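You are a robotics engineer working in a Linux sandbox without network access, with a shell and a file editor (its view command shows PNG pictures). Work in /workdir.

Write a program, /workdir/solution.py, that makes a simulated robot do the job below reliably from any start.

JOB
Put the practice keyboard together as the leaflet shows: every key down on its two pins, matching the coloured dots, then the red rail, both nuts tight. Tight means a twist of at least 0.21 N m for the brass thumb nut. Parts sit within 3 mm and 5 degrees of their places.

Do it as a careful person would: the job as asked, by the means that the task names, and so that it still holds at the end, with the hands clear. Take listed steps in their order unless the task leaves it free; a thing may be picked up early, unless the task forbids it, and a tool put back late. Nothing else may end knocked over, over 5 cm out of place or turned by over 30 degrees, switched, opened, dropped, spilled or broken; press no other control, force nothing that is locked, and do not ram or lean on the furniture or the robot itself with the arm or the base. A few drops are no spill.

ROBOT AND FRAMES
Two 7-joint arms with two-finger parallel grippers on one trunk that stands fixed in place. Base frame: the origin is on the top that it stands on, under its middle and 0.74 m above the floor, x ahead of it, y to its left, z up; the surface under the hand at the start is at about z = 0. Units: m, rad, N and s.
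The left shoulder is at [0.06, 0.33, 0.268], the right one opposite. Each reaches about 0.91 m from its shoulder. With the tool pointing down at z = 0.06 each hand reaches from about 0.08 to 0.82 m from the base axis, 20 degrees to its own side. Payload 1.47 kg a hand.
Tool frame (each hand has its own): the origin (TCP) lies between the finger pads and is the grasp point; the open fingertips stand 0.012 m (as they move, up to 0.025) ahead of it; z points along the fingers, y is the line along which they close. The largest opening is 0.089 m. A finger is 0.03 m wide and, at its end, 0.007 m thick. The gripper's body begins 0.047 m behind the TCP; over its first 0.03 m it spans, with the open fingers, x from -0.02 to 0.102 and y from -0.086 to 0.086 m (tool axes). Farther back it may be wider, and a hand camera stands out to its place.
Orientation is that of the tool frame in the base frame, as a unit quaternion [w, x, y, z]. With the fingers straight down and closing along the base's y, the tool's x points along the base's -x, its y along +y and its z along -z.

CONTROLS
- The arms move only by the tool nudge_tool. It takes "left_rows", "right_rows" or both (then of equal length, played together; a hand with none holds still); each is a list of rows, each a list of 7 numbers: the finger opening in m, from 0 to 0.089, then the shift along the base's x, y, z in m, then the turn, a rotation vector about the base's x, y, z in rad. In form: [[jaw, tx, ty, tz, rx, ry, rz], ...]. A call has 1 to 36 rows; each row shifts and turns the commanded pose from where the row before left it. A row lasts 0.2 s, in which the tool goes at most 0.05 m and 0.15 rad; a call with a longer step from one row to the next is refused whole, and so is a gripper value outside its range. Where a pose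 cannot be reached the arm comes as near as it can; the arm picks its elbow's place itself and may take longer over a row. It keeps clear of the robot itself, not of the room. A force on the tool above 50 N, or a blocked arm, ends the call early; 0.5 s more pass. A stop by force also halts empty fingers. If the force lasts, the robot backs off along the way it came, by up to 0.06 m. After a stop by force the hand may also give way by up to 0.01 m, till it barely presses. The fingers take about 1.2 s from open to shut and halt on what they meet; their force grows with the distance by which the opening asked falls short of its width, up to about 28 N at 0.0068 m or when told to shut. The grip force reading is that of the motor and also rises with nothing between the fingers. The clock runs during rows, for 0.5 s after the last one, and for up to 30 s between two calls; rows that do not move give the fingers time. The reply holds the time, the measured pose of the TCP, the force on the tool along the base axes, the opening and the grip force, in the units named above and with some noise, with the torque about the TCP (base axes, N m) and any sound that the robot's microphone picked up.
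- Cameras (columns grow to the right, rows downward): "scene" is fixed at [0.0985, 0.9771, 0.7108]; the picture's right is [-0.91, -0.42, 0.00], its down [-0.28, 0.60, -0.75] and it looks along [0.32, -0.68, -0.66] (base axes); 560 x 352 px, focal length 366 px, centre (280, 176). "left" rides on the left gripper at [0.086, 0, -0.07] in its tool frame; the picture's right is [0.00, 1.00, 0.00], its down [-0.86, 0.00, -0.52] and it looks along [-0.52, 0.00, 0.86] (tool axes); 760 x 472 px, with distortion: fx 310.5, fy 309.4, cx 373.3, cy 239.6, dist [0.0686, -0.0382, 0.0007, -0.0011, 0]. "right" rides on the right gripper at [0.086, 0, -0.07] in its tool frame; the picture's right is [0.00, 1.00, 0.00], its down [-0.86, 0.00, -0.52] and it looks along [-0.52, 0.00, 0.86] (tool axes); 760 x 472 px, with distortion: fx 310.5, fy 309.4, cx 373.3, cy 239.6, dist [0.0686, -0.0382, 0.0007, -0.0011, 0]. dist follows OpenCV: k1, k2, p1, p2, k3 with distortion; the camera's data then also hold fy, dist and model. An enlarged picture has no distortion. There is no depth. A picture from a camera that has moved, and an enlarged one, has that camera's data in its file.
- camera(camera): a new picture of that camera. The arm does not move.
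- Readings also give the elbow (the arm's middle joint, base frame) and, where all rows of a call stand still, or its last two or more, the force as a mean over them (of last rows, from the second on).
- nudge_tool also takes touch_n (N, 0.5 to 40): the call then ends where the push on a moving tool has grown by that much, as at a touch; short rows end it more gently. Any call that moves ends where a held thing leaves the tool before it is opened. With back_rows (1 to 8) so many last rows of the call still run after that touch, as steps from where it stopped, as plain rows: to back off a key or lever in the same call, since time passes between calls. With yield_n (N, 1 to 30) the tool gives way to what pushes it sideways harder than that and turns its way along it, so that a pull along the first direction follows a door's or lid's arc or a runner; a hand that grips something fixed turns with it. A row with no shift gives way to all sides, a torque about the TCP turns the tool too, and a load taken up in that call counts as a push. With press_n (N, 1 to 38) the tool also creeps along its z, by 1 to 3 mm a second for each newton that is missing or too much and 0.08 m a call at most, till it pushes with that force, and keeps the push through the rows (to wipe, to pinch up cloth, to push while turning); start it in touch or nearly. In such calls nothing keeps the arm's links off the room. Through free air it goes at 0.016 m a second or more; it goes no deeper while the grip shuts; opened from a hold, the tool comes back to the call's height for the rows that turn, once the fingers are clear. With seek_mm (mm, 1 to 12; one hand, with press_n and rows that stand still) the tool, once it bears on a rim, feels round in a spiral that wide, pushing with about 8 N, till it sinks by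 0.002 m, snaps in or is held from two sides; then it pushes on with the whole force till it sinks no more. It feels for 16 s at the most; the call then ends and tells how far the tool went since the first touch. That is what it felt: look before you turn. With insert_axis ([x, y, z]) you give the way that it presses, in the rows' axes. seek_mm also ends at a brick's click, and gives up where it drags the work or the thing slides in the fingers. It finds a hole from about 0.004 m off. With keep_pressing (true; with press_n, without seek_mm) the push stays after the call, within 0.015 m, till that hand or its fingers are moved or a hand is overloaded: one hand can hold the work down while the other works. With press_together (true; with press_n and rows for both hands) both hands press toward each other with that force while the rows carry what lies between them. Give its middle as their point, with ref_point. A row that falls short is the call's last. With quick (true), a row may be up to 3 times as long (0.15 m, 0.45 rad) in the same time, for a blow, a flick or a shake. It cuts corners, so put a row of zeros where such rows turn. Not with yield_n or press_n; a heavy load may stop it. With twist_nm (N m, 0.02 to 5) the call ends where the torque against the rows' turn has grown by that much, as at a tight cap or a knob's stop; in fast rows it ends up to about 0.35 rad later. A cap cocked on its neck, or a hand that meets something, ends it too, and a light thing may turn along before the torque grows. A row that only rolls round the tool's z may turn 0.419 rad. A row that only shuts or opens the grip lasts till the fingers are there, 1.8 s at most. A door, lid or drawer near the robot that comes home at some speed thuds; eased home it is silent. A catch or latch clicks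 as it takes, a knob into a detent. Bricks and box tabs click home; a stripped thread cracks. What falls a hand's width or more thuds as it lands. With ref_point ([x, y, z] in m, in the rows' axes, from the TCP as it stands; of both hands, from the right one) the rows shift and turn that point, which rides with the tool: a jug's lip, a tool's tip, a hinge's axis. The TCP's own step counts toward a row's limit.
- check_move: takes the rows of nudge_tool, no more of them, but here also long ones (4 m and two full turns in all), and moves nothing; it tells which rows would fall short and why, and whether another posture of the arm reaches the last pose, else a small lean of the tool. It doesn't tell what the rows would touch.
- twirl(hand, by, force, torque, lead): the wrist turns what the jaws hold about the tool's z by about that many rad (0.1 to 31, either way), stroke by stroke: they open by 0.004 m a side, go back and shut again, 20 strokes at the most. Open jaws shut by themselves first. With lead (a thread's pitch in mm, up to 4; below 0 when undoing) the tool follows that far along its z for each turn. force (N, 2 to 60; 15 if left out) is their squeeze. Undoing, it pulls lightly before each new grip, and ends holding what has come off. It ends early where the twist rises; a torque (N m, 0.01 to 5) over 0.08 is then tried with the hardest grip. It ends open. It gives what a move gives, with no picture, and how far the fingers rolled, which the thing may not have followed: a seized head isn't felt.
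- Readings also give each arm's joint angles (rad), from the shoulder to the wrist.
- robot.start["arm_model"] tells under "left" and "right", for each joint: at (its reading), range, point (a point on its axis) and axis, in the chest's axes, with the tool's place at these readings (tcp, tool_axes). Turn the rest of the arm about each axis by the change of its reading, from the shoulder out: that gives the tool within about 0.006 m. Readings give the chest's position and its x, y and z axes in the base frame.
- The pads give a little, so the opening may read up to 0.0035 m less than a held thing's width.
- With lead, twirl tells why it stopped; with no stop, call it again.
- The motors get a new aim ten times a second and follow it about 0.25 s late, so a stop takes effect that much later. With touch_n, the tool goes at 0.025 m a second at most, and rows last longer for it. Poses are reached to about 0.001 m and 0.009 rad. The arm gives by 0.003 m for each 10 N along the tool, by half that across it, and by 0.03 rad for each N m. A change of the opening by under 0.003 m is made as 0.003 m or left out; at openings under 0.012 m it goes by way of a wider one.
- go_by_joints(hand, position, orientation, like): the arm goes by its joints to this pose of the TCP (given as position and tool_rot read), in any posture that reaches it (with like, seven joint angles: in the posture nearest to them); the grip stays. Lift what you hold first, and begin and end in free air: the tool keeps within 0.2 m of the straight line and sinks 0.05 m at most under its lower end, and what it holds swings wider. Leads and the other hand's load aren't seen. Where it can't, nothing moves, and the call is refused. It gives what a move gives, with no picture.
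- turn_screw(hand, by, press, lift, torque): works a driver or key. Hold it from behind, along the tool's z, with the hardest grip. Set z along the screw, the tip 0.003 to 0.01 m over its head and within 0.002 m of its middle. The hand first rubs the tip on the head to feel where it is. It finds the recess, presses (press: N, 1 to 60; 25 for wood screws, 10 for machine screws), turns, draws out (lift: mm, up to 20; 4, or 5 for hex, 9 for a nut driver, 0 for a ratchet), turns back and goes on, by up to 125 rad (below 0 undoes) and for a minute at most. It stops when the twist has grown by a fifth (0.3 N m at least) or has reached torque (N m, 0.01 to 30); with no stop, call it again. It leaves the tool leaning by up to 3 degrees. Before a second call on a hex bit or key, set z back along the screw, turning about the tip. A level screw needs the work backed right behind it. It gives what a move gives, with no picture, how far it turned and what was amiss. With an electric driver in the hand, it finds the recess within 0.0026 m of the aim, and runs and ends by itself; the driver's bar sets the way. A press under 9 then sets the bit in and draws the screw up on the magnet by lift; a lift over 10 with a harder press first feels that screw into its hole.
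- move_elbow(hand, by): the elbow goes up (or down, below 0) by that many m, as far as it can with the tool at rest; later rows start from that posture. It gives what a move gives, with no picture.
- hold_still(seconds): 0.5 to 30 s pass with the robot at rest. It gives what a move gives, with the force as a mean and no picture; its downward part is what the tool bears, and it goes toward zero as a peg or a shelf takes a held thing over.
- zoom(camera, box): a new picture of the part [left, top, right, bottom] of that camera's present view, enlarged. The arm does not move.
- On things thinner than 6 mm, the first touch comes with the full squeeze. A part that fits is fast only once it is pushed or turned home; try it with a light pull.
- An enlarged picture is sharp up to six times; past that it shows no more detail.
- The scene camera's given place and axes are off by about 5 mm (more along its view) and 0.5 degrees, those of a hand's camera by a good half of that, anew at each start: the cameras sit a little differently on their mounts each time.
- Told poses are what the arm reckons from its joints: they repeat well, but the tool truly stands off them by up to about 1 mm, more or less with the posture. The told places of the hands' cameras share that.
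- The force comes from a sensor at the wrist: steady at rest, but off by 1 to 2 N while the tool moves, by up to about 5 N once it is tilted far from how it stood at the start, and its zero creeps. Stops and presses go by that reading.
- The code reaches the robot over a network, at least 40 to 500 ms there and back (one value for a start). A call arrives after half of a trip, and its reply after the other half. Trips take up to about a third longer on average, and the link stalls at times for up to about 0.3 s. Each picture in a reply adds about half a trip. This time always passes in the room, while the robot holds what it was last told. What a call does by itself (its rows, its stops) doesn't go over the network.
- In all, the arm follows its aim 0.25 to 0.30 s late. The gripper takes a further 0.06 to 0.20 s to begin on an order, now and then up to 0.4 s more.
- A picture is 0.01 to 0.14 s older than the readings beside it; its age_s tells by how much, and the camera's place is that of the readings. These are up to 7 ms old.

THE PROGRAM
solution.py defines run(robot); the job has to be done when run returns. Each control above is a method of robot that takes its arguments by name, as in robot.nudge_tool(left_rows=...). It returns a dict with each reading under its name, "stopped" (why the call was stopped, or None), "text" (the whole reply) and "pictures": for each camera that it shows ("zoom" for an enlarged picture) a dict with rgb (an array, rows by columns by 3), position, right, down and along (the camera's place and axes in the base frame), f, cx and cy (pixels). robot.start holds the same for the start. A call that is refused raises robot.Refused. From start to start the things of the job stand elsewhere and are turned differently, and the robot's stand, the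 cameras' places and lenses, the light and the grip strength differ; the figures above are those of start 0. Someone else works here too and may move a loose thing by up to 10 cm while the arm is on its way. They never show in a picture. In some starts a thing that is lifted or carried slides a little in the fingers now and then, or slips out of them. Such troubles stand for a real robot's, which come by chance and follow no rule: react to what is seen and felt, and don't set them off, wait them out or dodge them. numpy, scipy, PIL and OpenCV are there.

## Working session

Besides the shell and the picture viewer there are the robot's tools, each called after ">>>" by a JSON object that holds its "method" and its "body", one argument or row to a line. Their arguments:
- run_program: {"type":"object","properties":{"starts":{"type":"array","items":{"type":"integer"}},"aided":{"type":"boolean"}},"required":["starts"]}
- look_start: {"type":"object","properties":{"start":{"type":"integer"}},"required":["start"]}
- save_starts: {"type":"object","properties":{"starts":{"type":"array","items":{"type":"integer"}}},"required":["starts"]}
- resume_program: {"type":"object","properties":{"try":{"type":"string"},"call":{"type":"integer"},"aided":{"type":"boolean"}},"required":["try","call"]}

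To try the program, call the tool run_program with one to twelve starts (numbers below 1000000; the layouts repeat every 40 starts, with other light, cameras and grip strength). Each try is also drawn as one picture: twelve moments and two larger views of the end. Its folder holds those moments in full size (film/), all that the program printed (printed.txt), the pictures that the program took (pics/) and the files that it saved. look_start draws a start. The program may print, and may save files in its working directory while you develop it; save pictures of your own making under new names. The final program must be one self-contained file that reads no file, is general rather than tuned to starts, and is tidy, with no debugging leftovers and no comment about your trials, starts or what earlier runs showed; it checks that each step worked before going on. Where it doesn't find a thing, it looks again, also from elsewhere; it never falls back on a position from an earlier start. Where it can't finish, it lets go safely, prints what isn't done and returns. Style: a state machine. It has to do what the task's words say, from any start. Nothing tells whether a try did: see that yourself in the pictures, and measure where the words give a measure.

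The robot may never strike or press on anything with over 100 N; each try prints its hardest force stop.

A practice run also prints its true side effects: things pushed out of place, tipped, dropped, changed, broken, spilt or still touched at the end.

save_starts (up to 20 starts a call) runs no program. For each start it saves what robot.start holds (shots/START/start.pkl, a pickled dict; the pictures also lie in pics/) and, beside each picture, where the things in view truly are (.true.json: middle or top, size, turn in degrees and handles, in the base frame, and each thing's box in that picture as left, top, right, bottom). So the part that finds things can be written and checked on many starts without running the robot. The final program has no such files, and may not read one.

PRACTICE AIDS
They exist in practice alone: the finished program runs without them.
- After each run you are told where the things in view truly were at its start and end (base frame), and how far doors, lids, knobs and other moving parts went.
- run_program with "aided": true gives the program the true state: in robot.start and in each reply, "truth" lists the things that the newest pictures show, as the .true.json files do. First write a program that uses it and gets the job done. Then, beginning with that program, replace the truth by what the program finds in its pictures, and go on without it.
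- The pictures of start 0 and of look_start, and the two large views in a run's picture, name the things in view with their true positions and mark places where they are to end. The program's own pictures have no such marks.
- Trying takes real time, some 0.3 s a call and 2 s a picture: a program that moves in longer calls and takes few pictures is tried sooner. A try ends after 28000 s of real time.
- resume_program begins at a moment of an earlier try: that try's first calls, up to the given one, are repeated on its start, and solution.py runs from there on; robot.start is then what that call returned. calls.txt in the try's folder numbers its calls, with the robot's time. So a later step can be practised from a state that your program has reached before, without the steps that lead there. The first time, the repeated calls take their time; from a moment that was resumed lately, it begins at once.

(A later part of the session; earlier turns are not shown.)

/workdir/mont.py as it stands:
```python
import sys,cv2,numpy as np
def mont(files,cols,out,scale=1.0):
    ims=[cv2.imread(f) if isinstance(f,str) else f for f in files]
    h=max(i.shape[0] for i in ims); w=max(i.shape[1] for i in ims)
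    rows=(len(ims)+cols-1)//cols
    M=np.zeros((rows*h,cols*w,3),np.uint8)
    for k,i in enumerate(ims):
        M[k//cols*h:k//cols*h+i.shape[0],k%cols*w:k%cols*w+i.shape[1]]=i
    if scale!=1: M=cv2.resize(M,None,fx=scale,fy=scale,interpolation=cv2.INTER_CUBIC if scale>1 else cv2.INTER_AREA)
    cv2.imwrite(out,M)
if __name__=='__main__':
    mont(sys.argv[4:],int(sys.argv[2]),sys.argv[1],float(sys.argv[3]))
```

```bash
cd /workdir; cat src/d_arm.py; cat dev.py; cat x_log.py
```

```text
# ---------------------------------------------------------------- moving

OPEN = 0.089
TOUCH = 4.0             # N
ROW_SHIFT, ROW_TURN, MOST_ROWS = 0.048, 0.145, 36
LEAST_WRIST = -0.6      # the wrist's turn from the arm's bearing lies within one circle from here
ARM_LENGTH, WRIST_HEIGHT, WRIST_OFFSET = 0.632, 0.247, 0.076    # shoulder to wrist; wrist above and beside the TCP
CAMERA_PLACE = np.array([-0.086, 0, 0.07])
HAND_OUTLINE = np.array(grid((-0.105, 0.04), (-0.05, 0.05), 0.05) + grid(0, (-0.086, 0.086), 0.05) + [(0, 0, -0.025)])
POST_RADIUS = 0.095     # kept round the arms' bases and the trunk
FAR_LIMIT = 0.52        # beyond this x, the hand goes no farther out than a move's ends lie


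def camera_over(place, yaw, tilt):
    """The hand pose that puts the camera at a place; a tilt of 0.54 looks straight down."""
    return pose(place, yaw, tilt) @ pose(-CAMERA_PLACE)


def step_between(a, b):
    return np.r_[b[:3, 3] - a[:3, 3], Rotation.from_matrix(b[:3, :3] @ a[:3, :3].T).as_rotvec()]


def stepped(start, step):
    out = twist(step)
    out[:3, :3], out[:3, 3] = out[:3, :3] @ start[:3, :3], start[:3, 3] + step[:3]
    return out


class Halted(Exception):
    """A move through free air did not get to its end."""


class Arm:
    """One arm with its gripper and camera. `aim` is the hand pose last commanded."""

    def __init__(self, robot, name):
        self.robot, self.name, self.reply = robot, name, robot.start
        self.side = 1 if name == "left" else -1
        shoulders = {hand: np.add(model["point"][0], robot.start["chest position"])[:2]
                     for hand, model in robot.start["arm_model"].items() if hand in ("left", "right")}
        self.shoulder, self.shoulder_height = shoulders[name], robot.start["chest position"][2]
        self.posts = np.array([*shoulders.values(), robot.start["chest position"][:2]])
        self.aim, self.jaw = self.hand, OPEN
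        self.mount_error, self.calibrated = np.zeros(6), False

    def reading(self, name):
        return np.array(self.reply[f"{self.name}_{name}"], float)

    @property
    def hand(self):
        tool = np.eye(4)
        tool[:3, :3] = Rotation.from_quat(np.roll(self.reading("tool_rot"), -1)).as_matrix()
        tool[:3, 3] = self.reading("position")
        return tool @ TOOL_TO_HAND

    @property
    def opening(self):
        return float(self.reading("gripper_width"))

    def look(self):
        picture = self.robot.camera(camera=self.name)["pictures"][self.name]
        return View(picture, self.hand, self.opening, self.mount_error)

    def rows(self, poses):
        return [[self.jaw, *map(float, step_between(a, b))] for a, b in zip([self.aim, *poses], poses)]

    def follow(self, poses, **options):
        """Goes through hand poses, a row each; tells whether the hand got to the last."""
        rows = self.rows([*poses, poses[-1]])
        for first in range(0, len(rows), MOST_ROWS):
            self.reply = self.robot.nudge_tool(**{f"{self.name}_rows": rows[first:first + MOST_ROWS]}, **options)
            if self.reply["stopped"]:
                break
        miss = step_between(poses[-1], self.hand)
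        arrived = not self.reply["stopped"] and np.linalg.norm(miss[:3]) < 0.003 and np.linalg.norm(miss[3:]) < 0.03
        self.aim = stepped(poses[-1], 0.25 * miss) if arrived else self.hand
        return arrived

    def grip(self, opening):
        self.jaw = float(opening)
        self.follow([self.aim])

    def line(self, target, pace=ROW_SHIFT):
        """Hand poses straight to a target, `pace` apart at most."""
        step = step_between(self.aim, target)
        count = int(max(np.linalg.norm(step[:3]) / pace, np.linalg.norm(step[3:]) / ROW_TURN)) + 1
        return [stepped(self.aim, step * k / count) for k in range(1, count + 1)]

    def move(self, target, pace=ROW_SHIFT):
        if not self.follow(self.line(target, pace)):
            raise Halted

    def feel(self, target):
        """Goes slowly toward a pose till something is touched; tells whether it got there."""
        self.follow(self.line(target, 0.005), touch_n=TOUCH)
        return np.linalg.norm(self.hand[:3, 3] - target[:3, 3]) < 0.002

    def rise_to(self, height, pace=ROW_SHIFT):
        if self.aim[2, 3] < height - 0.003:
            self.move(self.drawn_in(raised(self.aim, height - self.aim[2, 3])), pace)

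    def lift_elbow(self):
        self.reply = self.robot.move_elbow(hand=self.name, by=0.3)
        self.aim = self.hand

    def polar(self, hand):
        """A hand pose as reach and bearing from the shoulder, wrist turn, height, pitch and roll."""
        away = hand[:2, 3] - self.shoulder
        bearing = np.arctan2(away[1], away[0])
        yaw, pitch, roll = Rotation.from_matrix(hand[:3, :3]).as_euler("ZYX")
        wrist = (self.side * (yaw - bearing) - LEAST_WRIST) % (2 * np.pi) + LEAST_WRIST
        return np.array([np.linalg.norm(away), bearing, wrist, hand[2, 3], pitch, roll])

    def from_polar(self, polar):
        reach, bearing, wrist, height, pitch, roll = polar
        place = self.shoulder + reach * np.array([np.cos(bearing), np.sin(bearing)])
        return pose((*place, height), bearing + self.side * wrist, pitch, roll)

    def too_far(self, hand):
        x, y, z = apply(inverse(hand), (*self.shoulder, self.shoulder_height))
        return np.hypot(np.hypot(x, y) - WRIST_OFFSET, z - WRIST_HEIGHT) > ARM_LENGTH

    def drawn_in(self, hand):
        """A hand pose, brought as much nearer to the shoulder as the arm's length demands."""
        inward = pose((*0.004 * unit(self.shoulder - hand[:2, 3]), 0))
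        for _ in range(100):
            if not self.too_far(hand):
                break
            hand = inward @ hand
        return hand

    def sweep(self, corners):
        """Hand poses, a row apart, through corners given in polar form."""
        poses = []
        for a, b in zip(corners, corners[1:]):
            reach, bearing, wrist, height, pitch, roll = b - a
            way = np.linalg.norm([reach, bearing * max(a[0], b[0]), height])
            turn = np.linalg.norm([bearing + self.side * wrist, abs(pitch) + abs(roll)])
            count = int(max(way / ROW_SHIFT, turn / ROW_TURN, abs(wrist) / (1.5 * ROW_TURN))) + 1
            poses += [self.from_polar(a + (b - a) * k / count) for k in range(1, count + 1)]
        return poses

    def route(self, target, load=()):
        """A way to a pose that keeps the hand and its load off the robot and the far side of the table."""
        target = self.drawn_in(target)
        start, end = self.polar(self.aim), self.polar(target)
        by_joint = self.reading("joint angles")[6] + np.pi - 0.2
        start[2] = by_joint + wrap(start[2] - by_joint)
        routes = [self.sweep([start, end])]
        for x, y in itertools.product((0.26, 0.32, 0.38), np.linspace(self.aim[1, 3], target[1, 3], 4)):
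            turning = []
            for hand, corner in ((self.aim, start), (target, end)):
                there = self.polar(pose((x, y, max(start[3], end[3])), heading(hand)))
                there[2] = np.clip(corner[2] + wrap(there[2] - corner[2]), LEAST_WRIST, LEAST_WRIST + 2 * np.pi)
                turning.append(there)
            if 0.22 < turning[0][0] < 0.66:
                routes.append(self.sweep([start, *turning, end]))
        body = np.vstack([HAND_OUTLINE, np.reshape(load, (-1, 3))])
        far = max(FAR_LIMIT, apply(self.aim, body)[:, 0].max(), apply(target, body)[:, 0].max())

        def cost(poses):
            points = np.array([apply(hand, body) for hand in poses])
            into_post = POST_RADIUS - np.linalg.norm(points[..., None, :2] - self.posts, axis=-1).min(-1)
            intrusion = np.maximum(np.maximum(into_post, points[..., 0] - far), 0) * (points[..., 2] < 0.33)
            return len(poses) + 1e5 * (intrusion.max(1) ** 2).sum()

        return min(routes, key=cost)

    def travel(self, target, load=()):
        if not self.follow(self.route(target, load)):
            raise Halted

    def can_reach(self, target):
        """Whether the arm gets to a pose from above it."""
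        way = self.route(raised(target, 0.13))
        way = way[(len(way) - 1) % 3::3] + [raised(target, 0.06), target]
        reply = self.robot.check_move(**{f"{self.name}_rows": self.rows(way[-MOST_ROWS:])})
        return "every row is in reach" in reply
import glob,sys,json,pickle,types,numpy as np,cv2
def build(extra=''):
    return ''.join(open(f).read() for f in sorted(glob.glob('/workdir/src/[a-y]_*.py')))+extra
S=types.ModuleType('S'); sys.modules['S']=S; exec(compile(build(),'sol','exec'),S.__dict__)
def loadpic(f):
    if f.endswith('.pkl'): return pickle.load(open(f,'rb'))
    p=json.load(open(f[:-4]+'.json')); p['rgb']=cv2.imread(f)[...,::-1].copy(); return p
def view(f,opening=.0888,mount=np.zeros(6)):
    p=loadpic(f); T=np.eye(4); T[:3,:3]=S.Rotation.from_matrix(np.array([p['right'],p['down'],p['along']]).T).as_matrix(); T[:3,3]=p['position']
    COH=S.pose((-0.086,0,0.07),pitch=-0.545)@np.array([[0,1,0,0],[1,0,0,0],[0,0,-1,0],[0,0,0,1]],float)
    return S.View(p,T@S.inverse(COH),opening,np.array(mount,float))
def f6(T): v=S.untwist(T); return "["+" ".join(f"{x*1e3:.2f}" for x in v[:3])+" | "+" ".join(f"{x*1e3:.1f}" for x in v[3:])+"]"
def pics(run): return sorted(glob.glob(f'/workdir/runs/{run}/pics/*.png'))
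def draw(view,items,scale=2,mask=False):
    im=cv2.resize(np.clip(view.rgb,0,255).astype(np.uint8)[...,::-1],None,fx=scale,fy=scale,interpolation=cv2.INTER_CUBIC)
    if mask:
        m=cv2.resize(view.clear.astype(np.uint8),None,fx=scale,fy=scale,interpolation=cv2.INTER_NEAREST)==0; im[m]=im[m]//2+np.array([0,0,90],np.uint8)
    for kind,P in items:
        rim,at,*_=S.edge_candidates(view,S.SHAPES[kind],S.inverse(view.camera)@P,.001,[])
        for u,v in at: cv2.circle(im,(int(((u+.5)*scale-.5)*16),int(((v+.5)*scale-.5)*16)),16,(255,0,255),-1,cv2.LINE_AA,4)
    return im
if __name__=='__main__':
    open('/workdir/solution.py','w').write(build(open(sys.argv[1]).read() if len(sys.argv)>1 else ''))

import time
np.set_printoptions(suppress=True,linewidth=200,precision=2)
def f6(T): v=untwist(T); return "["+" ".join(f"{x*1e3:.1f}" for x in v[:3])+" | "+" ".join(f"{x*1e3:.0f}" for x in v[3:])+"]"
def extra(r): return [l for l in r['text'].split('\n') if not l.startswith(('left_','right_','chest','t:','truth','stops so far','stopped in','left joints','right joints'))]
LOG=open('log.txt','w')
def log(*a): print(*a,file=LOG,flush=True)
class Counting:
    def __init__(s,r): s.r=r; s.n=0; s.p=0; s.start=r.start; s.Refused=r.Refused; s.t=0; s.truth=None; s.grip=0
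    def __getattr__(s,name):
        f=getattr(s.r,name)
        def g(**k):
            s.n+=1
            try: out=f(**k)
            except s.Refused as e: log('      ! REFUSED',name,e); raise
            s.t=out.get('t',s.t); s.grip=max(s.grip,out.get('left_gripper_force',0),out.get('right_gripper_force',0))
            if name=='camera':
                s.p+=1; s.truth=out.get('truth')
                for t in s.truth or []:
                    key=(t['name'],tuple(np.round(np.array(t['centre'])*30)),round(t['tilt']/10))
                    if t['tilt']>=4 and key not in SEEN and CUR[1].held is None and 'leaflet' not in t['name']: SEEN.add(key); log('      ? tilted',s.p+2,t['name'],t['centre'],t['yaw'],t['tilt'])
            if name not in('camera','zoom','check_move') and (extra(out) or out['stopped']): log('      !',s.n,name,(out['stopped'] or '').split('; the comm')[0][:110],[e[:200] for e in extra(out)],np.round(out[CUR[1].arm.name+'_position'],3))
            return out
        return g
def _wrap():
    global refit,detect,search,find_mount_error
    r0,d0,s0,m0=refit,detect,search,find_mount_error; quiet=[0]
    def say(w,kind,guess,s): log(f'    p{CUR[0].p+2} {w} {kind} {f6(inverse(guess)@s.pose)} sh {s.share:.2f} n {s.count} col {s.colour:.2f}')
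    def refit(view,kind,guess,*a,**k):
        s=r0(view,kind,guess,*a,**k)
        if not quiet[0] and not (SEQ and SEQ[-1]=='locate'): say('fit',kind,guess,s)
        return s
    def search(view,kind,guess,*a,**k):
        quiet[0]+=1; s=s0(view,kind,guess,*a,**k); quiet[0]-=1; say('search',kind,guess,s); return s
    def find_mount_error(*a):
        out=m0(*a); log('    mount',out[0]*1e3,f6(out[1]),out[2],len(a[0])); return out
    def detect(view,kind,centre=None,radius=.5,*a,**k):
        quiet[0]+=1; out=d0(view,kind,centre,radius,*a,**k); quiet[0]-=1
        if centre is not None: log(f'    p{CUR[0].p+2} detect {kind}',' ; '.join(f'{f6(s.pose)} {s.share:.2f} {s.count} {s.colour:.2f}' for s in out[:6] if s.share>.4))
        return out
    for st in State:
        def mk(f,name):
            def g(self):
                a=self.arm; SEQ.append(name)
                log(f'{name} call {self.robot.n} t {self.robot.t}',self.step.name,a.name,'elbow z',a.reading('elbow')[2])
                out=f(self); a=self.arm
                if name=='survey': log('    '+' ; '.join(f'{s.kind} {s.pose[0,3]:.3f} {s.pose[1,3]:.3f} {np.degrees(heading(s.pose)):.0f} {s.share:.2f} {s.colour:.2f}' for s in self.loose),'clutter',len(self.clutter))
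                if name in('choose','locate') and self.plan: log(f'    plan {self.plan.arm.name} cost {self.plan.cost:.2f} open {self.plan.opening:.4f} grasp',f6(self.plan.grasp),'SHIFT' if self.plan.seat is None else '')
                if name in('lower','grasp','carry','tighten'): log('    F',a.reading('force'),a.reading('ft_torque'),'w',a.opening,'held',f6(self.plan.grasp@self.held) if self.held is not None else '',f'short {getattr(self,"short",0)*1e3:.1f}' if name=='lower' else '',out.name)
                if name=='inspect': log('    off',getattr(self,'off',0)*1e3,out.name)
                return out
            return g
        setattr(Assembly,st.name.lower(),mk(getattr(Assembly,st.name.lower()),st.name.lower()))
CUR=[];SEQ=[];SEEN=set()
_wrap()
def run(robot):
    r=Counting(robot); CUR.append(r); A=Assembly(r); CUR.append(A); t=time.time(); A.run()
    print('fitted',sum(s.fitted for s in A.steps),dict(Counter(SEQ)),'grip',r.grip,f'real {time.time()-t:.0f} cpu {time.process_time():.0f}')
```

```bash
cd /workdir; cat src/e_job.py
```

```text
# ---------------------------------------------------------------- the job

@dataclass
class Step:
    """One line of the leaflet: a kind of part and its pose in the frame when it is in place."""
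    name: str
    kind: str
    seat: np.ndarray
    fitted: bool = False


def leaflet():
    def at(x, y, z, yaw=0.0):
        return pose(np.array([x, y, z]) * MM, yaw)

    steps = [Step(f"white key {note}", note, at(WHITE_PIN_X, y, FELT_Z)) for note, y in zip(NOTES, WHITE_Y)]
    steps += [Step(f"black key {k + 1}", "black", at(BLACK_PIN_X, y, FELT_Z)) for k, y in enumerate(BLACK_Y)]
    steps.append(Step("red rail", "rail", at(STUD_X, 0, CHEEK_Z, np.pi / 2)))
    steps += [Step(f"thumb nut {k + 1}", "nut", at(STUD_X, y, CHEEK_Z + 14)) for k, y in enumerate((STUD_Y, -STUD_Y))]
    return steps


@dataclass
class Hold:
    """How a kind of part is gripped, in m."""
    height: float
    width: float
    depth: float            # how far the fingertips reach down its sides
    fitting: np.ndarray     # places along it from which it can be put in its seat
    shifting: np.ndarray    # places along it from which it can be moved about

    def grasp(self, along, yaw=0.0, pitch=0.0):
        """The hand's pose in the part's own frame."""
        tips = pose((along, 0, max(self.height - self.depth, 0.003 + 0.015 * abs(np.sin(pitch)))), yaw, pitch)
        return tips @ pose((0, 0, fingertip(self.width)))


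def key_hold(width, pin_x, by_stud=False):
    """Keys are fitted with the fingers behind the balance pins and clear of the studs."""
    fitting = np.array([55, 60] if by_stud else [55, 65, 75, 85]) - pin_x
    return Hold(0.020, width * MM, 0.008, fitting * MM, np.arange(-70, 100, 15) * MM)


HOLDS = {note: key_hold(width, WHITE_PIN_X, note in (NOTES[0], NOTES[-1])) for note, width in zip(NOTES, WHITE_WIDTH)}
HOLDS.update(black=key_hold(BLACK_WIDTH, BLACK_PIN_X),
             rail=Hold(0.014, 0.022, 0.009, np.arange(-15, -80, -15) * MM, np.arange(-100, 101, 20) * MM),
             nut=Hold(0.016, 0.0275, 0.012, np.zeros(1), np.zeros(1)))


def gripper_clearance(hand, opening, points):
    """How far the gripper stays from the nearest of some points on other things."""
    inner = opening / 2 / MM
    solids = np.array([     # x from, x to, |y| from, |y| to, lowest z: pads, their backs, links, body, camera
        (-15.5, 15.5, inner, inner + 7.3, -25), (-9, 9, inner, inner + 14, -16.5), (-14, 14, inner, inner + 18, 13),
        (-9, 9, inner, inner + 26, 18), (-9, 9, inner, inner + 38, 26), (-9, 9, inner, inner + 60, 32),
        (-31, 26, 0, 52, 46), (-112, -70, 0, 25, 63)]) * MM
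    x, y, z = apply(inverse(hand), points).T[:, :, None]
    outside = np.maximum.reduce([solids[:, 0] - x, x - solids[:, 1], solids[:, 2] - abs(y), abs(y) - solids[:, 3],
                                 solids[:, 4] - z])
    return float(outside.min(initial=0.05))


@dataclass
class Plan:
    """One way to take a part, to its seat or else to a free spot on the table."""
    cost: float
    part: Sighting
    arm: Arm
    grasp: np.ndarray       # the hand's pose in the part's frame
    opening: float
    seat: np.ndarray = None     # in the frame

    @property
    def hand(self):
        return self.part.pose @ self.grasp


# Camera places for the left arm, mirrored for the right: over the table (x, y, yaw),
# and about the frame's middle (x, y, z, yaw, tilt).
LOOKOUTS = [(0.17, 0.08, -0.3), (0.42, 0.13, 0.0), (0.40, 0.53, 0.7), (0.14, 0.66, 1.6)]
STUDY = [(-0.02, 0, 0.27, 0, 0.5), (-0.13, 0.09, 0.27, -0.5, 0.3), (-0.14, 0, 0.22, 0, 0.05),
         (-0.13, -0.09, 0.27, 0.6, 0.3), (0, -0.08, 0.25, 1.57, 0.4), (-0.02, -0.1, 0.2, 1.57, 0),
         (0.04, -0.05, 0.29, 2.5, 0.4)]
HIGH, CARRY_HEIGHT, HOVER_HEIGHT = 0.37, 0.17, 0.085
NEAREST = 0.19          # the wrist's least reach from the shoulder
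WRIST = (0, 0, 0.15)

# Spreads for the fits. The pads keep a part parallel to themselves.
IN_HAND = (0.002, 0.001, 0.001, 1e-5, 0.03, 0.008)
RAIL_IN_HAND = (0.002, 0.001, 0.0005, 1e-5, 0.03, 1e-5)
STANDING = (0.003, 0.003, 0.0005, 0.001, 0.001, 0.01)
SEATED = (0.001, 0.0003, 0.003, 0.003, 0.03, 0.003)
ROUND_ABOUT = [pose((x * MM, y * MM, 0)) for x, y, _ in grid((-9, 0, 9), (-9, 0, 9), 0)]

TIGHT = 0.27            # N m; the job asks for 0.21
PITCH = 0.001
MOST_STROKES, MOST_VISITS = 30, 10

CELL = 0.005
TABLE_CELLS = np.stack(np.meshgrid(np.arange(0, 0.6, CELL), np.arange(-0.8, 0.9, CELL), 0, indexing="ij"), -1)[:, :, 0]
CLUTTER_HEIGHT = 0.12   # assumed for whatever else stands on the table


def believable(seen):
    return seen.share > 0.7 and seen.colour > (0.45 if seen.kind == "nut" else 0.6) and seen.count >= 25


def on_cells(points):
    """The table's cells that lie under some points."""
    covered = np.zeros(TABLE_CELLS.shape[:2], bool)
    cells = np.rint((points - TABLE_CELLS[0, 0])[:, :2] / CELL).astype(int)
    covered[tuple(cells[((cells >= 0) & (cells < covered.shape)).all(1)].T)] = True
    return covered


def key_release(step, held):
    """A key's pose in the frame as it is let go.

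    The fingers have to stay above the neighbours, so the key is tilted nose down
    till its front pin has entered as well; it slides the rest down its pins.
    """
    black = step.kind == "black"
    beside = CHEEK_Z if step.kind in (NOTES[0], NOTES[-1]) else FELT_Z + 20
    front = ((BLACK_FRONT_X - BLACK_PIN_X) if black else (WHITE_FRONT_X - WHITE_PIN_X)) * MM
    tip = apply(inverse(held), [-0.015, 0, -fingertip(0)])
    nose = (FELT_Z + 3.5) * MM
    tilt = np.clip(((beside + 1) * MM - tip[2] - nose) / (tip[0] - front), 0, 0.1)
    return pose(step.seat[:3, 3] + (0, 0, nose - FELT_Z * MM - front * tilt), 0, -tilt)


def descent(goal, height, snags, radius, lean=0.0):
    """A part's poses on its way down to a goal, from a height above it.

    Within the ranges of height where it may snag on a tip, it creeps and circles by `radius`.
    It leans lengthwise for most of the way, so that one end meets its tip before the other.
    """
    way = []
    while height > 0:
        circling = radius and any(low < height <= high for low, high in snags)
        phase = len(way) * np.pi / 3
        circle = radius * circling * np.array([np.cos(phase), np.sin(phase), 0, 0, 0, 5.5 * np.sin(1.4 * phase)])
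        way.append(raised(goal, height) @ twist(circle) @ pose(pitch=lean * min(height / 0.012, 1)))
        creep = 0.3 * MM if circling else 4 * MM
        height = max([height - creep] + [high for _, high in snags if high < height])
    return way + [goal]


class State(Enum):
    SURVEY = auto()
    CALIBRATE = auto()
    CHOOSE = auto()
    LOCATE = auto()
    GRASP = auto()
    SHIFT = auto()
    CARRY = auto()
    LOWER = auto()
    TIGHTEN = auto()
    RELEASE = auto()
    INSPECT = auto()
    RECOVER = auto()
    FINISH = auto()


class Assembly:
    """The state machine. Each state is the method of its name and returns the next state."""

    def __init__(self, robot):
        self.robot = robot
        self.arms = [Arm(robot, "left"), Arm(robot, "right")]
        self.steps = leaflet()
        self.frame = None       # the frame's pose
        self.loose = []         # sightings of the parts on the table
        self.viewed = np.zeros(TABLE_CELLS.shape[:2], bool)
        self.bare = np.zeros(TABLE_CELLS.shape[:2], bool)   # where the table's top has been seen
        self.clutter = np.zeros((0, 3))     # points on top of things that are none of the parts
        self.arm, self.step, self.plan = self.arms[0], self.steps[0], None
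        self.held = None        # the part's pose in the hand, while one is held
        self.failed = []        # hand poses at which a grasp came to nothing
        self.visits = Counter()

    def run(self):
        state = State.SURVEY
        while state is not State.FINISH and self.visits[state] < MOST_VISITS:
            self.visits[state] += 1
            try:
                state = getattr(self, state.name.lower())()
            except (Halted, self.robot.Refused):
                state = State.RECOVER
        self.finish()

    # ------------------------------------------------------------ what is where

    def screens(self):
        """What stands in the frame and may hide other things."""
        return [(SHAPES[step.kind], self.frame @ step.seat) for step in self.steps if step.fitted]

    def in_frame(self, points):
        return (np.abs(apply(inverse(self.frame), points)[..., :2]) < (0.15, 0.113)).all(-1)

    def take_stock(self, view, kinds, centre=None, radius=0.5):
        """Notes the parts of these kinds that a picture shows on the table, and returns them."""
        like, shown = view.material("table", TABLE_CELLS)
        self.viewed |= shown
        self.bare |= shown & (like > 0.5)
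        found = [seen for kind in kinds for seen in detect(view, kind, centre, radius) if believable(seen)]
        if any(step.fitted for step in self.steps):
            eye, nearer = view.camera[:3, 3], 1 - FELT_Z * MM / view.camera[2, 3]
            found = [seen for seen in found
                     if seen.kind == "dots" or not self.in_frame(eye + nearer * (seen.pose[:3, 3] - eye))]
        for seen in found:
            def same(other):
                near = apart(other.pose, seen.pose) < 0.018
                return other.kind == seen.kind and (near or seen.kind not in ("black", "nut"))
            if all(other.merit < seen.merit for other in self.loose if same(other)):
                self.loose = [other for other in self.loose if not same(other)] + [seen]
        return found

    def obstacles(self, part=None):
        """Points on top of the frame and of all parts but the given one."""
        things = [(SHAPES[seen.kind], seen.pose) for seen in self.loose if seen is not part]
        things += [(SHAPES["frame"], self.frame), *self.screens()]
        return np.vstack([apply(where, shape.roof) for shape, where in things])

    def by_robot(self):
        """The table's cells round the arms' bases and the trunk."""
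        return np.linalg.norm(TABLE_CELLS[..., None, :2] - self.arm.posts, axis=-1).min(-1) < POST_RADIUS

    def map_clutter(self):
        """Whatever hides a broad patch of the table in all views, and is no part, has to be kept clear of."""
        known = on_cells(self.obstacles()) | self.in_frame(TABLE_CELLS)
        hidden_cells = self.viewed & ~self.bare & ~self.by_robot() & (distance_transform_edt(~known) * CELL > 0.02)
        self.clutter = TABLE_CELLS[binary_opening(hidden_cells, np.ones((6, 6)))] + (0, 0, CLUTTER_HEIGHT)

    def holds_part(self):
        return self.arm.jaw == 0 and abs(self.arm.opening - HOLDS[self.step.kind].width) < 0.004

    def see_held(self, view):
        """Measures the part in the fingers; tells whether it was seen there."""
        kind = self.step.kind
        pads = self.plan.grasp @ pose((0, 0, -0.02))
        slides = [pads @ pose((x * MM, 0, z * MM), 0, pitch) @ inverse(pads)
                  for x, z, pitch in grid((-7, 0, 7), (-4, 0), (-0.15, 0, 0.15))]
        seen = search(view, kind, view.hand @ self.held, slides, RAIL_IN_HAND if kind == "rail" else IN_HAND)
        if seen.share > 0.6:
            self.held = inverse(view.hand) @ seen.pose
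        return seen.share > 0.6

    def see_frame(self, view, screens=()):
        """Measures the frame again; tells whether it was seen at or near its last place."""
        screens = [*self.screens(), *screens]
        seen = search(view, "dots", self.frame, ROUND_ABOUT, STANDING, screens, 0.7)
        found = seen.share > 0.6 and seen.count > 60
        if found:
            self.frame = refit(view, "frame", seen.pose, STANDING, 1.5 * MM, screens).pose
        return found

    def find_frame(self):
        """Looks for the frame from higher up, in case it has been moved."""
        side = 0.1 * np.cos(2.0 * sum(self.visits.values()))
        place = np.array([min(self.frame[0, 3], 0.42) - 0.08, self.frame[1, 3] + side, 0.45])
        self.arm.travel(camera_over(place, heading(self.arm.aim), 0.4), self.load())
        for seen in detect(self.arm.look(), "dots", self.frame[:2, 3], 0.3)[:1]:
            if believable(seen):
                self.frame = flat(seen.pose)

    def load(self):
        return () if self.held is None else apply(self.held, SHAPES[self.step.kind].corners)

    # ------------------------------------------------------------ planning

    def ways(self, kind, arm):
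        """Grasps of a part, each with the seat that it serves, if any, and what speaks against it."""
        hold, seat, half_turn = HOLDS[kind], self.step.seat, pose(yaw=np.pi)
        yaws = np.arange(16) * np.pi / 8 if kind == "nut" else (0, np.pi)
        for along, yaw in itertools.product(hold.fitting, yaws):
            grasp, against = hold.grasp(along), abs(along - hold.fitting[0])
            if kind == "nut":
                yield hold.grasp(0, yaw), seat @ pose(yaw=arm.side * np.pi / 2 - heading(self.frame) - yaw), 0
            elif kind == "rail":
                yield pose(yaw=yaw) @ grasp, seat, against
                yield pose(yaw=yaw) @ grasp, seat @ half_turn, against
            elif yaw == 0:
                yield grasp, seat, against
        for along, yaw, pitch in itertools.product(hold.shifting, yaws, (0, 0.25, -0.25, 0.5)):
            yield hold.grasp(along, yaw, pitch), None, 1 + 3 * abs(along) + abs(pitch)

    def plans(self, part, arm):
        """The ways to take a part that are in an arm's reach, with their costs."""
        points, clutter = (points[np.linalg.norm(points[:, :2] - part.pose[:2, 3], axis=1) < 0.22]
                           for points in (self.obstacles(part), self.clutter))
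        width = HOLDS[part.kind].width
        for grasp, seat, cost in self.ways(part.kind, arm):
            hand = part.pose @ grasp
            reach = onward = np.linalg.norm(apply(hand, WRIST)[:2] - arm.shoulder)
            if seat is not None:
                pick, place = arm.polar(hand), arm.polar(self.frame @ seat @ grasp)
                onward = place[0]
                cost += 0.02 * abs(pick[2] - place[2]) + 0.02 * abs(place[2] - np.pi)
                if arm.too_far(self.frame @ seat @ grasp):
                    continue
            if reach < NEAREST or arm.too_far(hand) or arm.too_far(raised(hand, HOVER_HEIGHT - hand[2, 3])):
                continue
            cost += max(reach, onward) + 2 * max(0.26 - reach, 0)
            cost += sum(2.0 for other in self.failed if np.linalg.norm(step_between(other, hand)) < 0.009)
            for margin in (0.006 if part.kind == "nut" else 0.0035, 0.002):
                room = gripper_clearance(hand, width + 2 * margin, points)
                if room > 0.002:
                    break
            cost += 20 * max(0.006 - room, 0) + 1500 * min(max(0.0005 - room, 0), 0.004)
            cost += 150 * min(max(-gripper_clearance(hand, width + 2 * margin, clutter), 0), 0.02)
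            yield Plan(cost, part, arm, grasp, width + 2 * margin, seat)

    def best_plan(self, parts, arms):
        plans = [plan for part in parts for arm in arms for plan in self.plans(part, arm)]
        for plan in sorted(plans, key=lambda plan: plan.cost)[:40]:
            reach = plan.arm.polar(plan.hand)[0]
            if 0.27 < reach < 0.6 or plan.arm.can_reach(plan.hand):
                return plan
        return None

    def free_spot(self):
        """A pose on the table for the held part, with room round it and in easy reach."""
        arm, kind = self.arm, self.step.kind
        free = self.bare & ~on_cells(self.obstacles()) & ~self.in_frame(TABLE_CELLS) & ~self.by_robot()
        free &= TABLE_CELLS[..., 0] < FAR_LIMIT
        room = distance_transform_edt(np.pad(free, 1))[1:-1, 1:-1] * CELL
        room = np.minimum(room, distance_transform_edt(~on_cells(self.clutter)) * CELL / 3)
        fitter = min(self.arms, key=lambda other: other.polar(self.frame @ self.step.seat)[0])
        places, spots = TABLE_CELLS[::2, ::2].reshape(-1, 3), []
        for yaw in heading(self.frame) + np.arange(12) * np.pi / 6:
            turned = pose(yaw=yaw)
            under = (places[:, None] + apply(turned, SHAPES[kind].corners) - TABLE_CELLS[0, 0]) / CELL
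            least = map_coordinates(room, [under[..., 0], under[..., 1]], order=0).min(1)
            cost = 30 * np.maximum(0.03 - least, 0) + 0.03 * abs(wrap(yaw - heading(self.frame)))
            cost += 0.3 * np.linalg.norm(places[:, :2] - self.frame[:2, 3], axis=1)
            for user, wrist in ((arm, apply(turned @ self.plan.grasp, WRIST)), (fitter, np.zeros(3))):
                reach = np.linalg.norm((places + wrist)[:, :2] - user.shoulder, axis=1)
                cost += 20 * np.maximum(np.abs(reach - 0.455) - 0.2, 0)
            spots.append((cost.min(), pose(places[cost.argmin()], yaw)))
        return min(spots, key=lambda spot: spot[0])[1]

    def release_pose(self):
        """The held part's pose in the frame as it is let go."""
        if self.step.kind == "nut":
            return raised(self.plan.seat, 0.004)
        return self.plan.seat if self.step.kind == "rail" else key_release(self.step, self.held)

    # ------------------------------------------------------------ small actions

    def park(self, arm):
        parked = pose((0.25, 0.62 * arm.side, HIGH), 1.3 * arm.side)
        if np.linalg.norm(arm.aim[:3, 3] - parked[:3, 3]) > 0.02:
            arm.rise_to(HIGH)
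            arm.travel(parked)

    def use(self, arm):
        """Makes room for one arm by parking the other at its own side."""
        for self.arm in self.arms:
            if self.arm is not arm:
                self.park(self.arm)
        self.arm = arm

    def let_go(self):
        self.held = None
        self.arm.grip(self.arm.opening + 0.006)

    # ------------------------------------------------------------ states

    def survey(self):
        """Looks over the whole table for the frame and the loose parts."""
        kinds = {"dots"} | {step.kind for step in self.steps if not step.fitted}
        aside = 0.03 * np.sin(2.0 * (self.visits[State.SURVEY] - 1))
        self.loose = []
        for arm in self.arms:
            arm.jaw = OPEN
            arm.rise_to(HIGH)
        for arm in self.arms:
            self.use(arm)
            for x, y, yaw in LOOKOUTS:
                arm.follow(arm.route(camera_over((x + abs(aside), (y + aside) * arm.side, 0.46), yaw * arm.side, 0.3)))
                self.take_stock(arm.look(), kinds)
        for seen in self.loose:
            if seen.kind == "dots":
                self.frame = flat(seen.pose)
        self.loose = [seen for seen in self.loose if seen.kind != "dots"]
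        if self.frame is None:
            return State.SURVEY
        if not self.plan:
            self.map_clutter()
        return State.CALIBRATE

    def calibrate(self):
        """Finds how each camera sits on its hand, from the frame seen under several turns."""
        for arm in self.arms[::-1]:
            if arm.calibrated:
                continue
            self.use(arm)
            views, frames = [], []
            for x, y, z, yaw, tilt in STUDY:
                arm.follow(arm.route(pose(self.frame[:3, 3]) @ camera_over((x, y * arm.side, z), yaw * arm.side, tilt)))
                view = arm.look()
                seen = search(view, "frame", flat(self.frame), ROUND_ABOUT, LYING, self.screens(), 0.72)
                if seen.share > 0.6:
                    self.frame = refit(view, "frame", seen.pose, screens=self.screens()).pose
                    views.append(view)
                    frames.append(self.frame)
            if len(views) < 4:
                return State.SURVEY
            mount_error, frame, share = find_mount_error(views, frames, self.screens())
            if share < 0.6:
                return State.SURVEY
            arm.mount_error, arm.calibrated, self.frame = mount_error, True, frame
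        return State.CHOOSE

    def choose(self):
        """Takes the leaflet's next step, and settles the part and the arm for it."""
        step = next((step for step in self.steps if not step.fitted), None)
        if step is None:
            return State.FINISH
        if step is not self.step:
            self.step, self.visits = step, Counter()
        self.arm.rise_to(CARRY_HEIGHT)
        plan = self.best_plan([seen for seen in self.loose if seen.kind == step.kind], self.arms)
        if plan is None:
            return State.SURVEY
        self.plan = plan
        self.use(plan.arm)
        return State.LOCATE

    def locate(self):
        """Looks at the chosen part and its neighbours from close by, and from higher up if it is not there."""
        arm, expected = self.arm, self.plan.part
        arm.jaw = OPEN
        self.loose.remove(expected)
        for back, height in ((0.06, 0.26), (0.1, 0.45)):
            middle = pose(expected.pose[:3, 3], heading(self.plan.hand))
            lookout = arm.polar(middle @ camera_over((-back, 0, height), 0, 0.3))
            lookout[0] = np.clip(lookout[0], 0.25, 0.62)
            arm.follow(arm.route(arm.from_polar(lookout)))
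            view = arm.look()
            found = self.take_stock(view, [expected.kind], expected.pose[:2, 3], 0.28)
            if found:
                break
        near = [seen for seen in found if apart(seen.pose, expected.pose) < 0.02]
        if not near:
            return State.CHOOSE
        part = near[0]
        self.loose = [seen for seen in self.loose if seen.kind != part.kind or apart(seen.pose, part.pose) > 0.018]
        for other in self.loose:
            if apart(other.pose, part.pose) < 0.25:
                seen = refit(view, other.kind, flat(other.pose), reach=7 * MM)
                if seen.share > 0.6 and seen.count > 40:
                    other.pose = seen.pose
        self.loose.append(part)
        plan = self.best_plan([part], [arm])
        if plan is None:
            return State.CHOOSE
        self.plan = plan
        return State.GRASP

    def grasp(self):
        """Checks the part's place once more from just above it, and grips it."""
        arm, plan = self.arm, self.plan
        self.failed.append(plan.hand)
        arm.jaw = plan.opening
        arm.travel(raised(plan.hand, CARRY_HEIGHT - plan.hand[2, 3]))
        if not arm.feel(raised(plan.hand, HOVER_HEIGHT - plan.hand[2, 3])):
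            return State.CHOOSE
        seen = refit(arm.look(), plan.part.kind, flat(plan.part.pose), reach=3 * MM)
        if seen.share < 0.6 or seen.colour < 0.3 or apart(seen.pose, plan.part.pose) > 0.004:
            return State.CHOOSE
        plan.part.pose = flat(seen.pose)
        if not arm.feel(plan.hand):
            return State.CHOOSE
        arm.grip(0)
        if not self.holds_part():
            arm.grip(max(arm.opening + 0.004, plan.opening))
            return State.CHOOSE
        self.failed.pop()
        self.loose.remove(plan.part)
        self.held = inverse(plan.grasp)
        return State.SHIFT if plan.seat is None else State.CARRY

    def shift(self):
        """Sets the part down at a free spot, where it can be gripped for fitting."""
        arm, spot = self.arm, self.free_spot()
        target = spot @ self.plan.grasp
        arm.rise_to(CARRY_HEIGHT)
        arm.travel(raised(target, CARRY_HEIGHT - target[2, 3]), self.load())
        self.see_held(arm.look())
        arm.feel(spot @ inverse(self.held))
        self.let_go()
        self.loose.append(Sighting(self.step.kind, spot))
        return State.CHOOSE

    def carry(self):
        """Brings the part over the frame and measures both in one picture."""
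        arm, kind, again = self.arm, self.step.kind, self.visits[State.CARRY] - 1
        hand = self.plan.seat @ self.plan.grasp
        place = (-0.04, 0.6 * hand[1, 3] + 0.03 * np.sin(2.0 * again), 0.27)
        arm.rise_to(CARRY_HEIGHT)
        arm.travel(self.frame @ camera_over(place, heading(hand), 0.4), self.load())
        view = arm.look()
        if not self.holds_part() or not self.see_held(view):
            return State.RECOVER
        if not self.see_frame(view, [(SHAPES[kind], view.hand @ self.held)]):
            self.find_frame()
            return State.CARRY
        return State.LOWER

    def lower(self):
        """Lowers the part on its pins or studs, circling over their tips where the fit is close."""
        arm, kind, again = self.arm, self.step.kind, self.visits[State.LOWER] - 1
        goal = self.release_pose()
        tips = (STUD_TIP_Z if kind in ("rail", "nut") else PIN_TIP_Z) * MM - goal[2, 3]
        snags, radius, lean, ends = [(tips - 0.004, tips + 0.002)], min(again, 4) * 0.45 * MM, 0, [(0, 0, 0)]
        if kind == "rail":
            snags, radius = [(tips - 0.007, tips + 0.005)], 0.7 * MM + radius / 2
            lean, ends = -0.03 * np.sign(self.plan.grasp[0, 0]), grid((-0.105, 0.105), 0, 0)
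        elif kind != "nut":
            snags, ends = snags + [(0, 0.007)], grid((-0.105, 0), 0, 0)
        top = snags[0][1]
        arm.move(self.frame @ raised(goal, top + 0.004) @ pose(pitch=lean) @ inverse(self.held))
        if not self.see_held(arm.look()):
            return State.RECOVER
        goal = self.release_pose()
        way = [self.frame @ part @ inverse(self.held) for part in descent(goal, top, snags, radius, lean)]
        arm.follow(way, touch_n=TOUCH + 2 * (radius > 0))
        view = arm.look()
        seen = self.holds_part() and self.see_held(view)
        self.short = short = (apply(inverse(self.frame) @ view.hand @ self.held, ends) - apply(goal, ends))[:, 2].max()
        if not seen or short > (0.005 if kind == "rail" else 0.003 if kind != "nut" else 0.004):
            arm.move(raised(arm.aim, top + 0.01), 0.01)
            return State.CARRY
        return State.TIGHTEN if kind == "nut" else State.RELEASE

    def tighten(self):
        """Screws the nut down stroke by stroke, till two strokes in a row end at the twist asked for."""
        arm, nut = self.arm, self.arm.aim @ self.held
        axis = pose(nut[:3, 3] + (0, 0, self.plan.grasp[2, 3]))
        lowest = self.step.seat[2, 3] + self.plan.grasp[2, 3]
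        bearing = arm.polar(axis)[1] + 0.15 * arm.side
        yaws = np.linspace(*sorted((bearing, 1.75 * arm.side), reverse=True), 20)
        stops = 0
        for _ in range(MOST_STROKES):
            self.let_go()
            arm.move(axis @ pose(yaw=yaws[0]))
            arm.grip(0)
            if not self.holds_part():
                return State.RECOVER
            sunk = np.minimum(PITCH * (yaws[0] - yaws) / (2 * np.pi), max(axis[2, 3] - lowest, 0))
            arm.follow([axis @ pose((0, 0, -z), yaw) for yaw, z in zip(yaws[1:], sunk[1:])], twist_nm=TIGHT)
            axis = raised(axis, -np.interp(-heading(arm.hand), -yaws, sunk))
            stops = stops + 1 if arm.reply["stopped"] else 0
            if stops == 2:
                return State.RELEASE
        self.let_go()
        return State.FINISH

    def release(self):
        self.let_go()
        self.arm.move(raised(self.arm.aim, 0.04), 0.015)
        return State.INSPECT

    def inspect(self):
        """Looks whether the part lies in its seat."""
        arm, step, again = self.arm, self.step, self.visits[State.INSPECT] - 1
        aside = step.seat[1, 3] - np.copysign(0.11 + 0.02 * np.sin(2.0 * again), step.seat[1, 3])
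        arm.rise_to(0.14)
        arm.travel(self.frame @ camera_over((-0.05, aside, 0.26), 0, 0.35))
        view = arm.look()
        if not self.see_frame(view, [(SHAPES[step.kind], self.frame @ step.seat)]):
            self.find_frame()
            return State.INSPECT
        seat = self.frame @ step.seat
        seen = refit(view, step.kind, seat, SEATED, screens=self.screens())
        points = SHAPES[step.kind].corners
        self.off = off = np.abs(apply(inverse(seat) @ seen.pose, points) - points).max(0)
        step.fitted = seen.share > 0.6 and seen.colour > 0.2 and off.max() < 0.004
        return State.CHOOSE if step.fitted else State.INSPECT

    def recover(self):
        """After a move that was stopped or a part that is not where it was: backs off and takes stock."""
        arm = self.arm
        if not self.holds_part():
            self.held = None
            arm.grip(max(arm.opening, 0.015))
        arm.follow(arm.line(raised(arm.aim, max(CARRY_HEIGHT - arm.aim[2, 3], 0.02)), 0.02))
        arm.lift_elbow()
        if self.held is not None:
            return State.SHIFT if self.plan.seat is None or self.visits[State.RECOVER] % 2 == 0 else State.CARRY
        return State.CHOOSE if all(arm.calibrated for arm in self.arms) else State.SURVEY

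    def finish(self):
        """Puts down what is still held, takes the hands away and tells what is not done."""
        try:
            if self.held is not None and self.holds_part():
                self.shift()
            for arm in self.arms:
                self.park(arm)
        except (Halted, self.robot.Refused):
            print("A hand could not be moved clear.")
        for step in self.steps:
            if not step.fitted:
                print(f"Not done: {step.name}")


def run(robot):
    Assembly(robot).run()
```

View /workdir/start0/pics/000_scene.png

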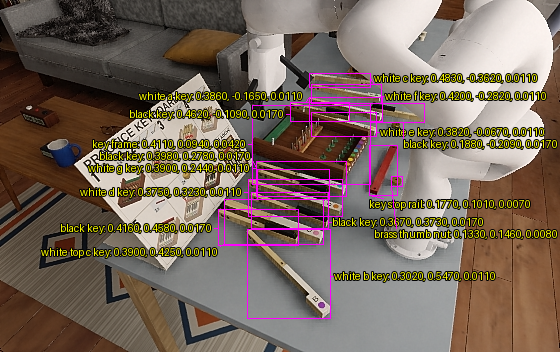

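```bash
cd /workdir; ls runs | tr '\n' ' '; echo; ls runs/025_start2 runs/025_start2/film; cat summ.py; cat lay.py; du -sh runs; df -h /workdir | tail -1
```

```text
002_start1 004_start0 005_start0 006_start0 007_start0 008_start0 009_start0 010_start1 010_start17 010_start2 010_start25 010_start26 010_start29 010_start35 010_start36 010_start38 010_start4 010_start6 010_start8 011_start0 012_start0 013_start0 014_start0 015_start0 016_start0 017_start0 018_start0 019_start0 020_start0 020_start3 021_start0 021_start3 022_start3 023_start3 024_start0 024_start3 024_start6 025_start0 025_start1 025_start10 025_start17 025_start2 025_start3 025_start4 025_start5 025_start6 025_start7 025_start8 025_start9 026_start6 027_start6 
runs/025_start2:
calls.txt
film
film.png
log.txt
pics
printed.txt
solution.py

runs/025_start2/film:
00_0s.png
01_24s.png
02_49s.png
03_90s.png
04_116s.png
05_150s.png
06_193s.png
07_240s.png
08_307s.png
09_431s.png
10_542s.png
11_659s.png
import sys,re,glob
def summ(run,most=14):
    L=open(f'runs/{run}/log.txt').read().split('\n'); st=''; out=[]; last=None
    for n,l in enumerate(L):
        if l and l[0]!=' ': st=' '.join(l.split(' elbow')[0].split()[:1]+l.split(' elbow')[0].split()[5:])
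        if l.startswith('      !') and 'move_elbow' in l: continue
        if l.startswith('      !') and 'as much as was asked' in l: continue
        if l.startswith('      !') and 'tighten' in st and 'twist' in l: continue
        if l.startswith(('      !','      ?')) or ('short' in l and 'CARRY' in l) or (l.startswith('    off') and 'CHOOSE' not in l):
            t=re.sub(r'nudge_tool |hand out of reach, approached as far as the arm can: row \d+ |\(1 is at the shoulder\)|stopped in ','',l.strip())
            if 'short' in l and 'CARRY' in l: t=t[t.index('held'):]
            key=(st.split()[0],re.sub(r'[-\d. ]+','',t)[:50])
            if key!=last and key not in [o[0] for o in out[-3:]] or 'left the' in t: out.append((key,f'{n+1} {st}: {t[:190]}'))
            last=key
    print('==',run)
    for k,o in out[:most]: print('  ',o)
for r in sys.argv[1:]:
    for d in sorted(glob.glob(f'runs/{r}*')): summ(d[5:])
import json,pickle,numpy as np,cv2
from mont import mont
def things(s):
    out=[]
    for c in ['scene','left','right']:
        for t in json.load(open(f'shots/{s}/pics/000_{c}.true.json'))['things']:
            if not any(o['name']==t['name'] and o['centre']==t['centre'] for o in out): out.append(t)
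    return out
if __name__=='__main__':
  ims=[]
  keys=set()
  for s in range(40):
    T=things(s)
    st=pickle.load(open(f'shots/{s}/start.pkl','rb'))
    im=np.full((330,560,3),255,np.uint8)
    P=lambda x,y:(int(280-y*400),int(300-x*400))
    for t in T:
        keys|=set(t.keys())
        a=np.radians(t['yaw']);R=np.array([[np.cos(a),-np.sin(a)],[np.sin(a),np.cos(a)]])
        sx,sy=t['size'][:2]
        pts=np.array([P(*(np.array(t['centre'][:2])+R@np.array([i*sx/2,j*sy/2]))) for i,j in [(-1,-1),(1,-1),(1,1),(-1,1)]])
        col=(0,0,0) if 'black' in t['name'] else (0,0,255) if 'rail' in t['name'] else (0,160,200) if 'nut' in t['name'] else (200,100,0)
        cv2.polylines(im,[pts],True,col,1)
        if 'key' in t['name'] and 'rail' not in t['name']:
            p=P(*(np.array(t['centre'][:2])+R@np.array([0,-sy/2])))
            cv2.circle(im,p,3,col,-1)
            if 'white' in t['name']: cv2.putText(im,t['name'][6:-4].replace('top c','C2'),(p[0]-4,p[1]+12),0,0.4,(0,0,0))
    for y in(.33,-.33): cv2.circle(im,P(.06,y),25,(128,128,128),1)
    cv2.putText(im,f'{s} n={len(T)}',(5,20),0,0.7,(0,0,0))
    ims.append(im)
    fr=[t for t in T if t['name']=='key frame']
    print(s,len(T),fr[0]['centre'],fr[0]['yaw'],fr[0]['size'],st['pictures']['scene']['position'],st['left_position'],st['right_position'],[t['name'] for t in T if not any(w in t['name'] for w in['key','nut'])], set(t['tilt'] for t in T), st['chest position'])
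  print(keys)
  mont(ims[:12],3,'v/a.png');mont(ims[12:24],3,'v/b.png');mont(ims[24:],4,'v/c.png')
1.9G	runs
/dev/vda        252G  3.5G   78G   5% /
```

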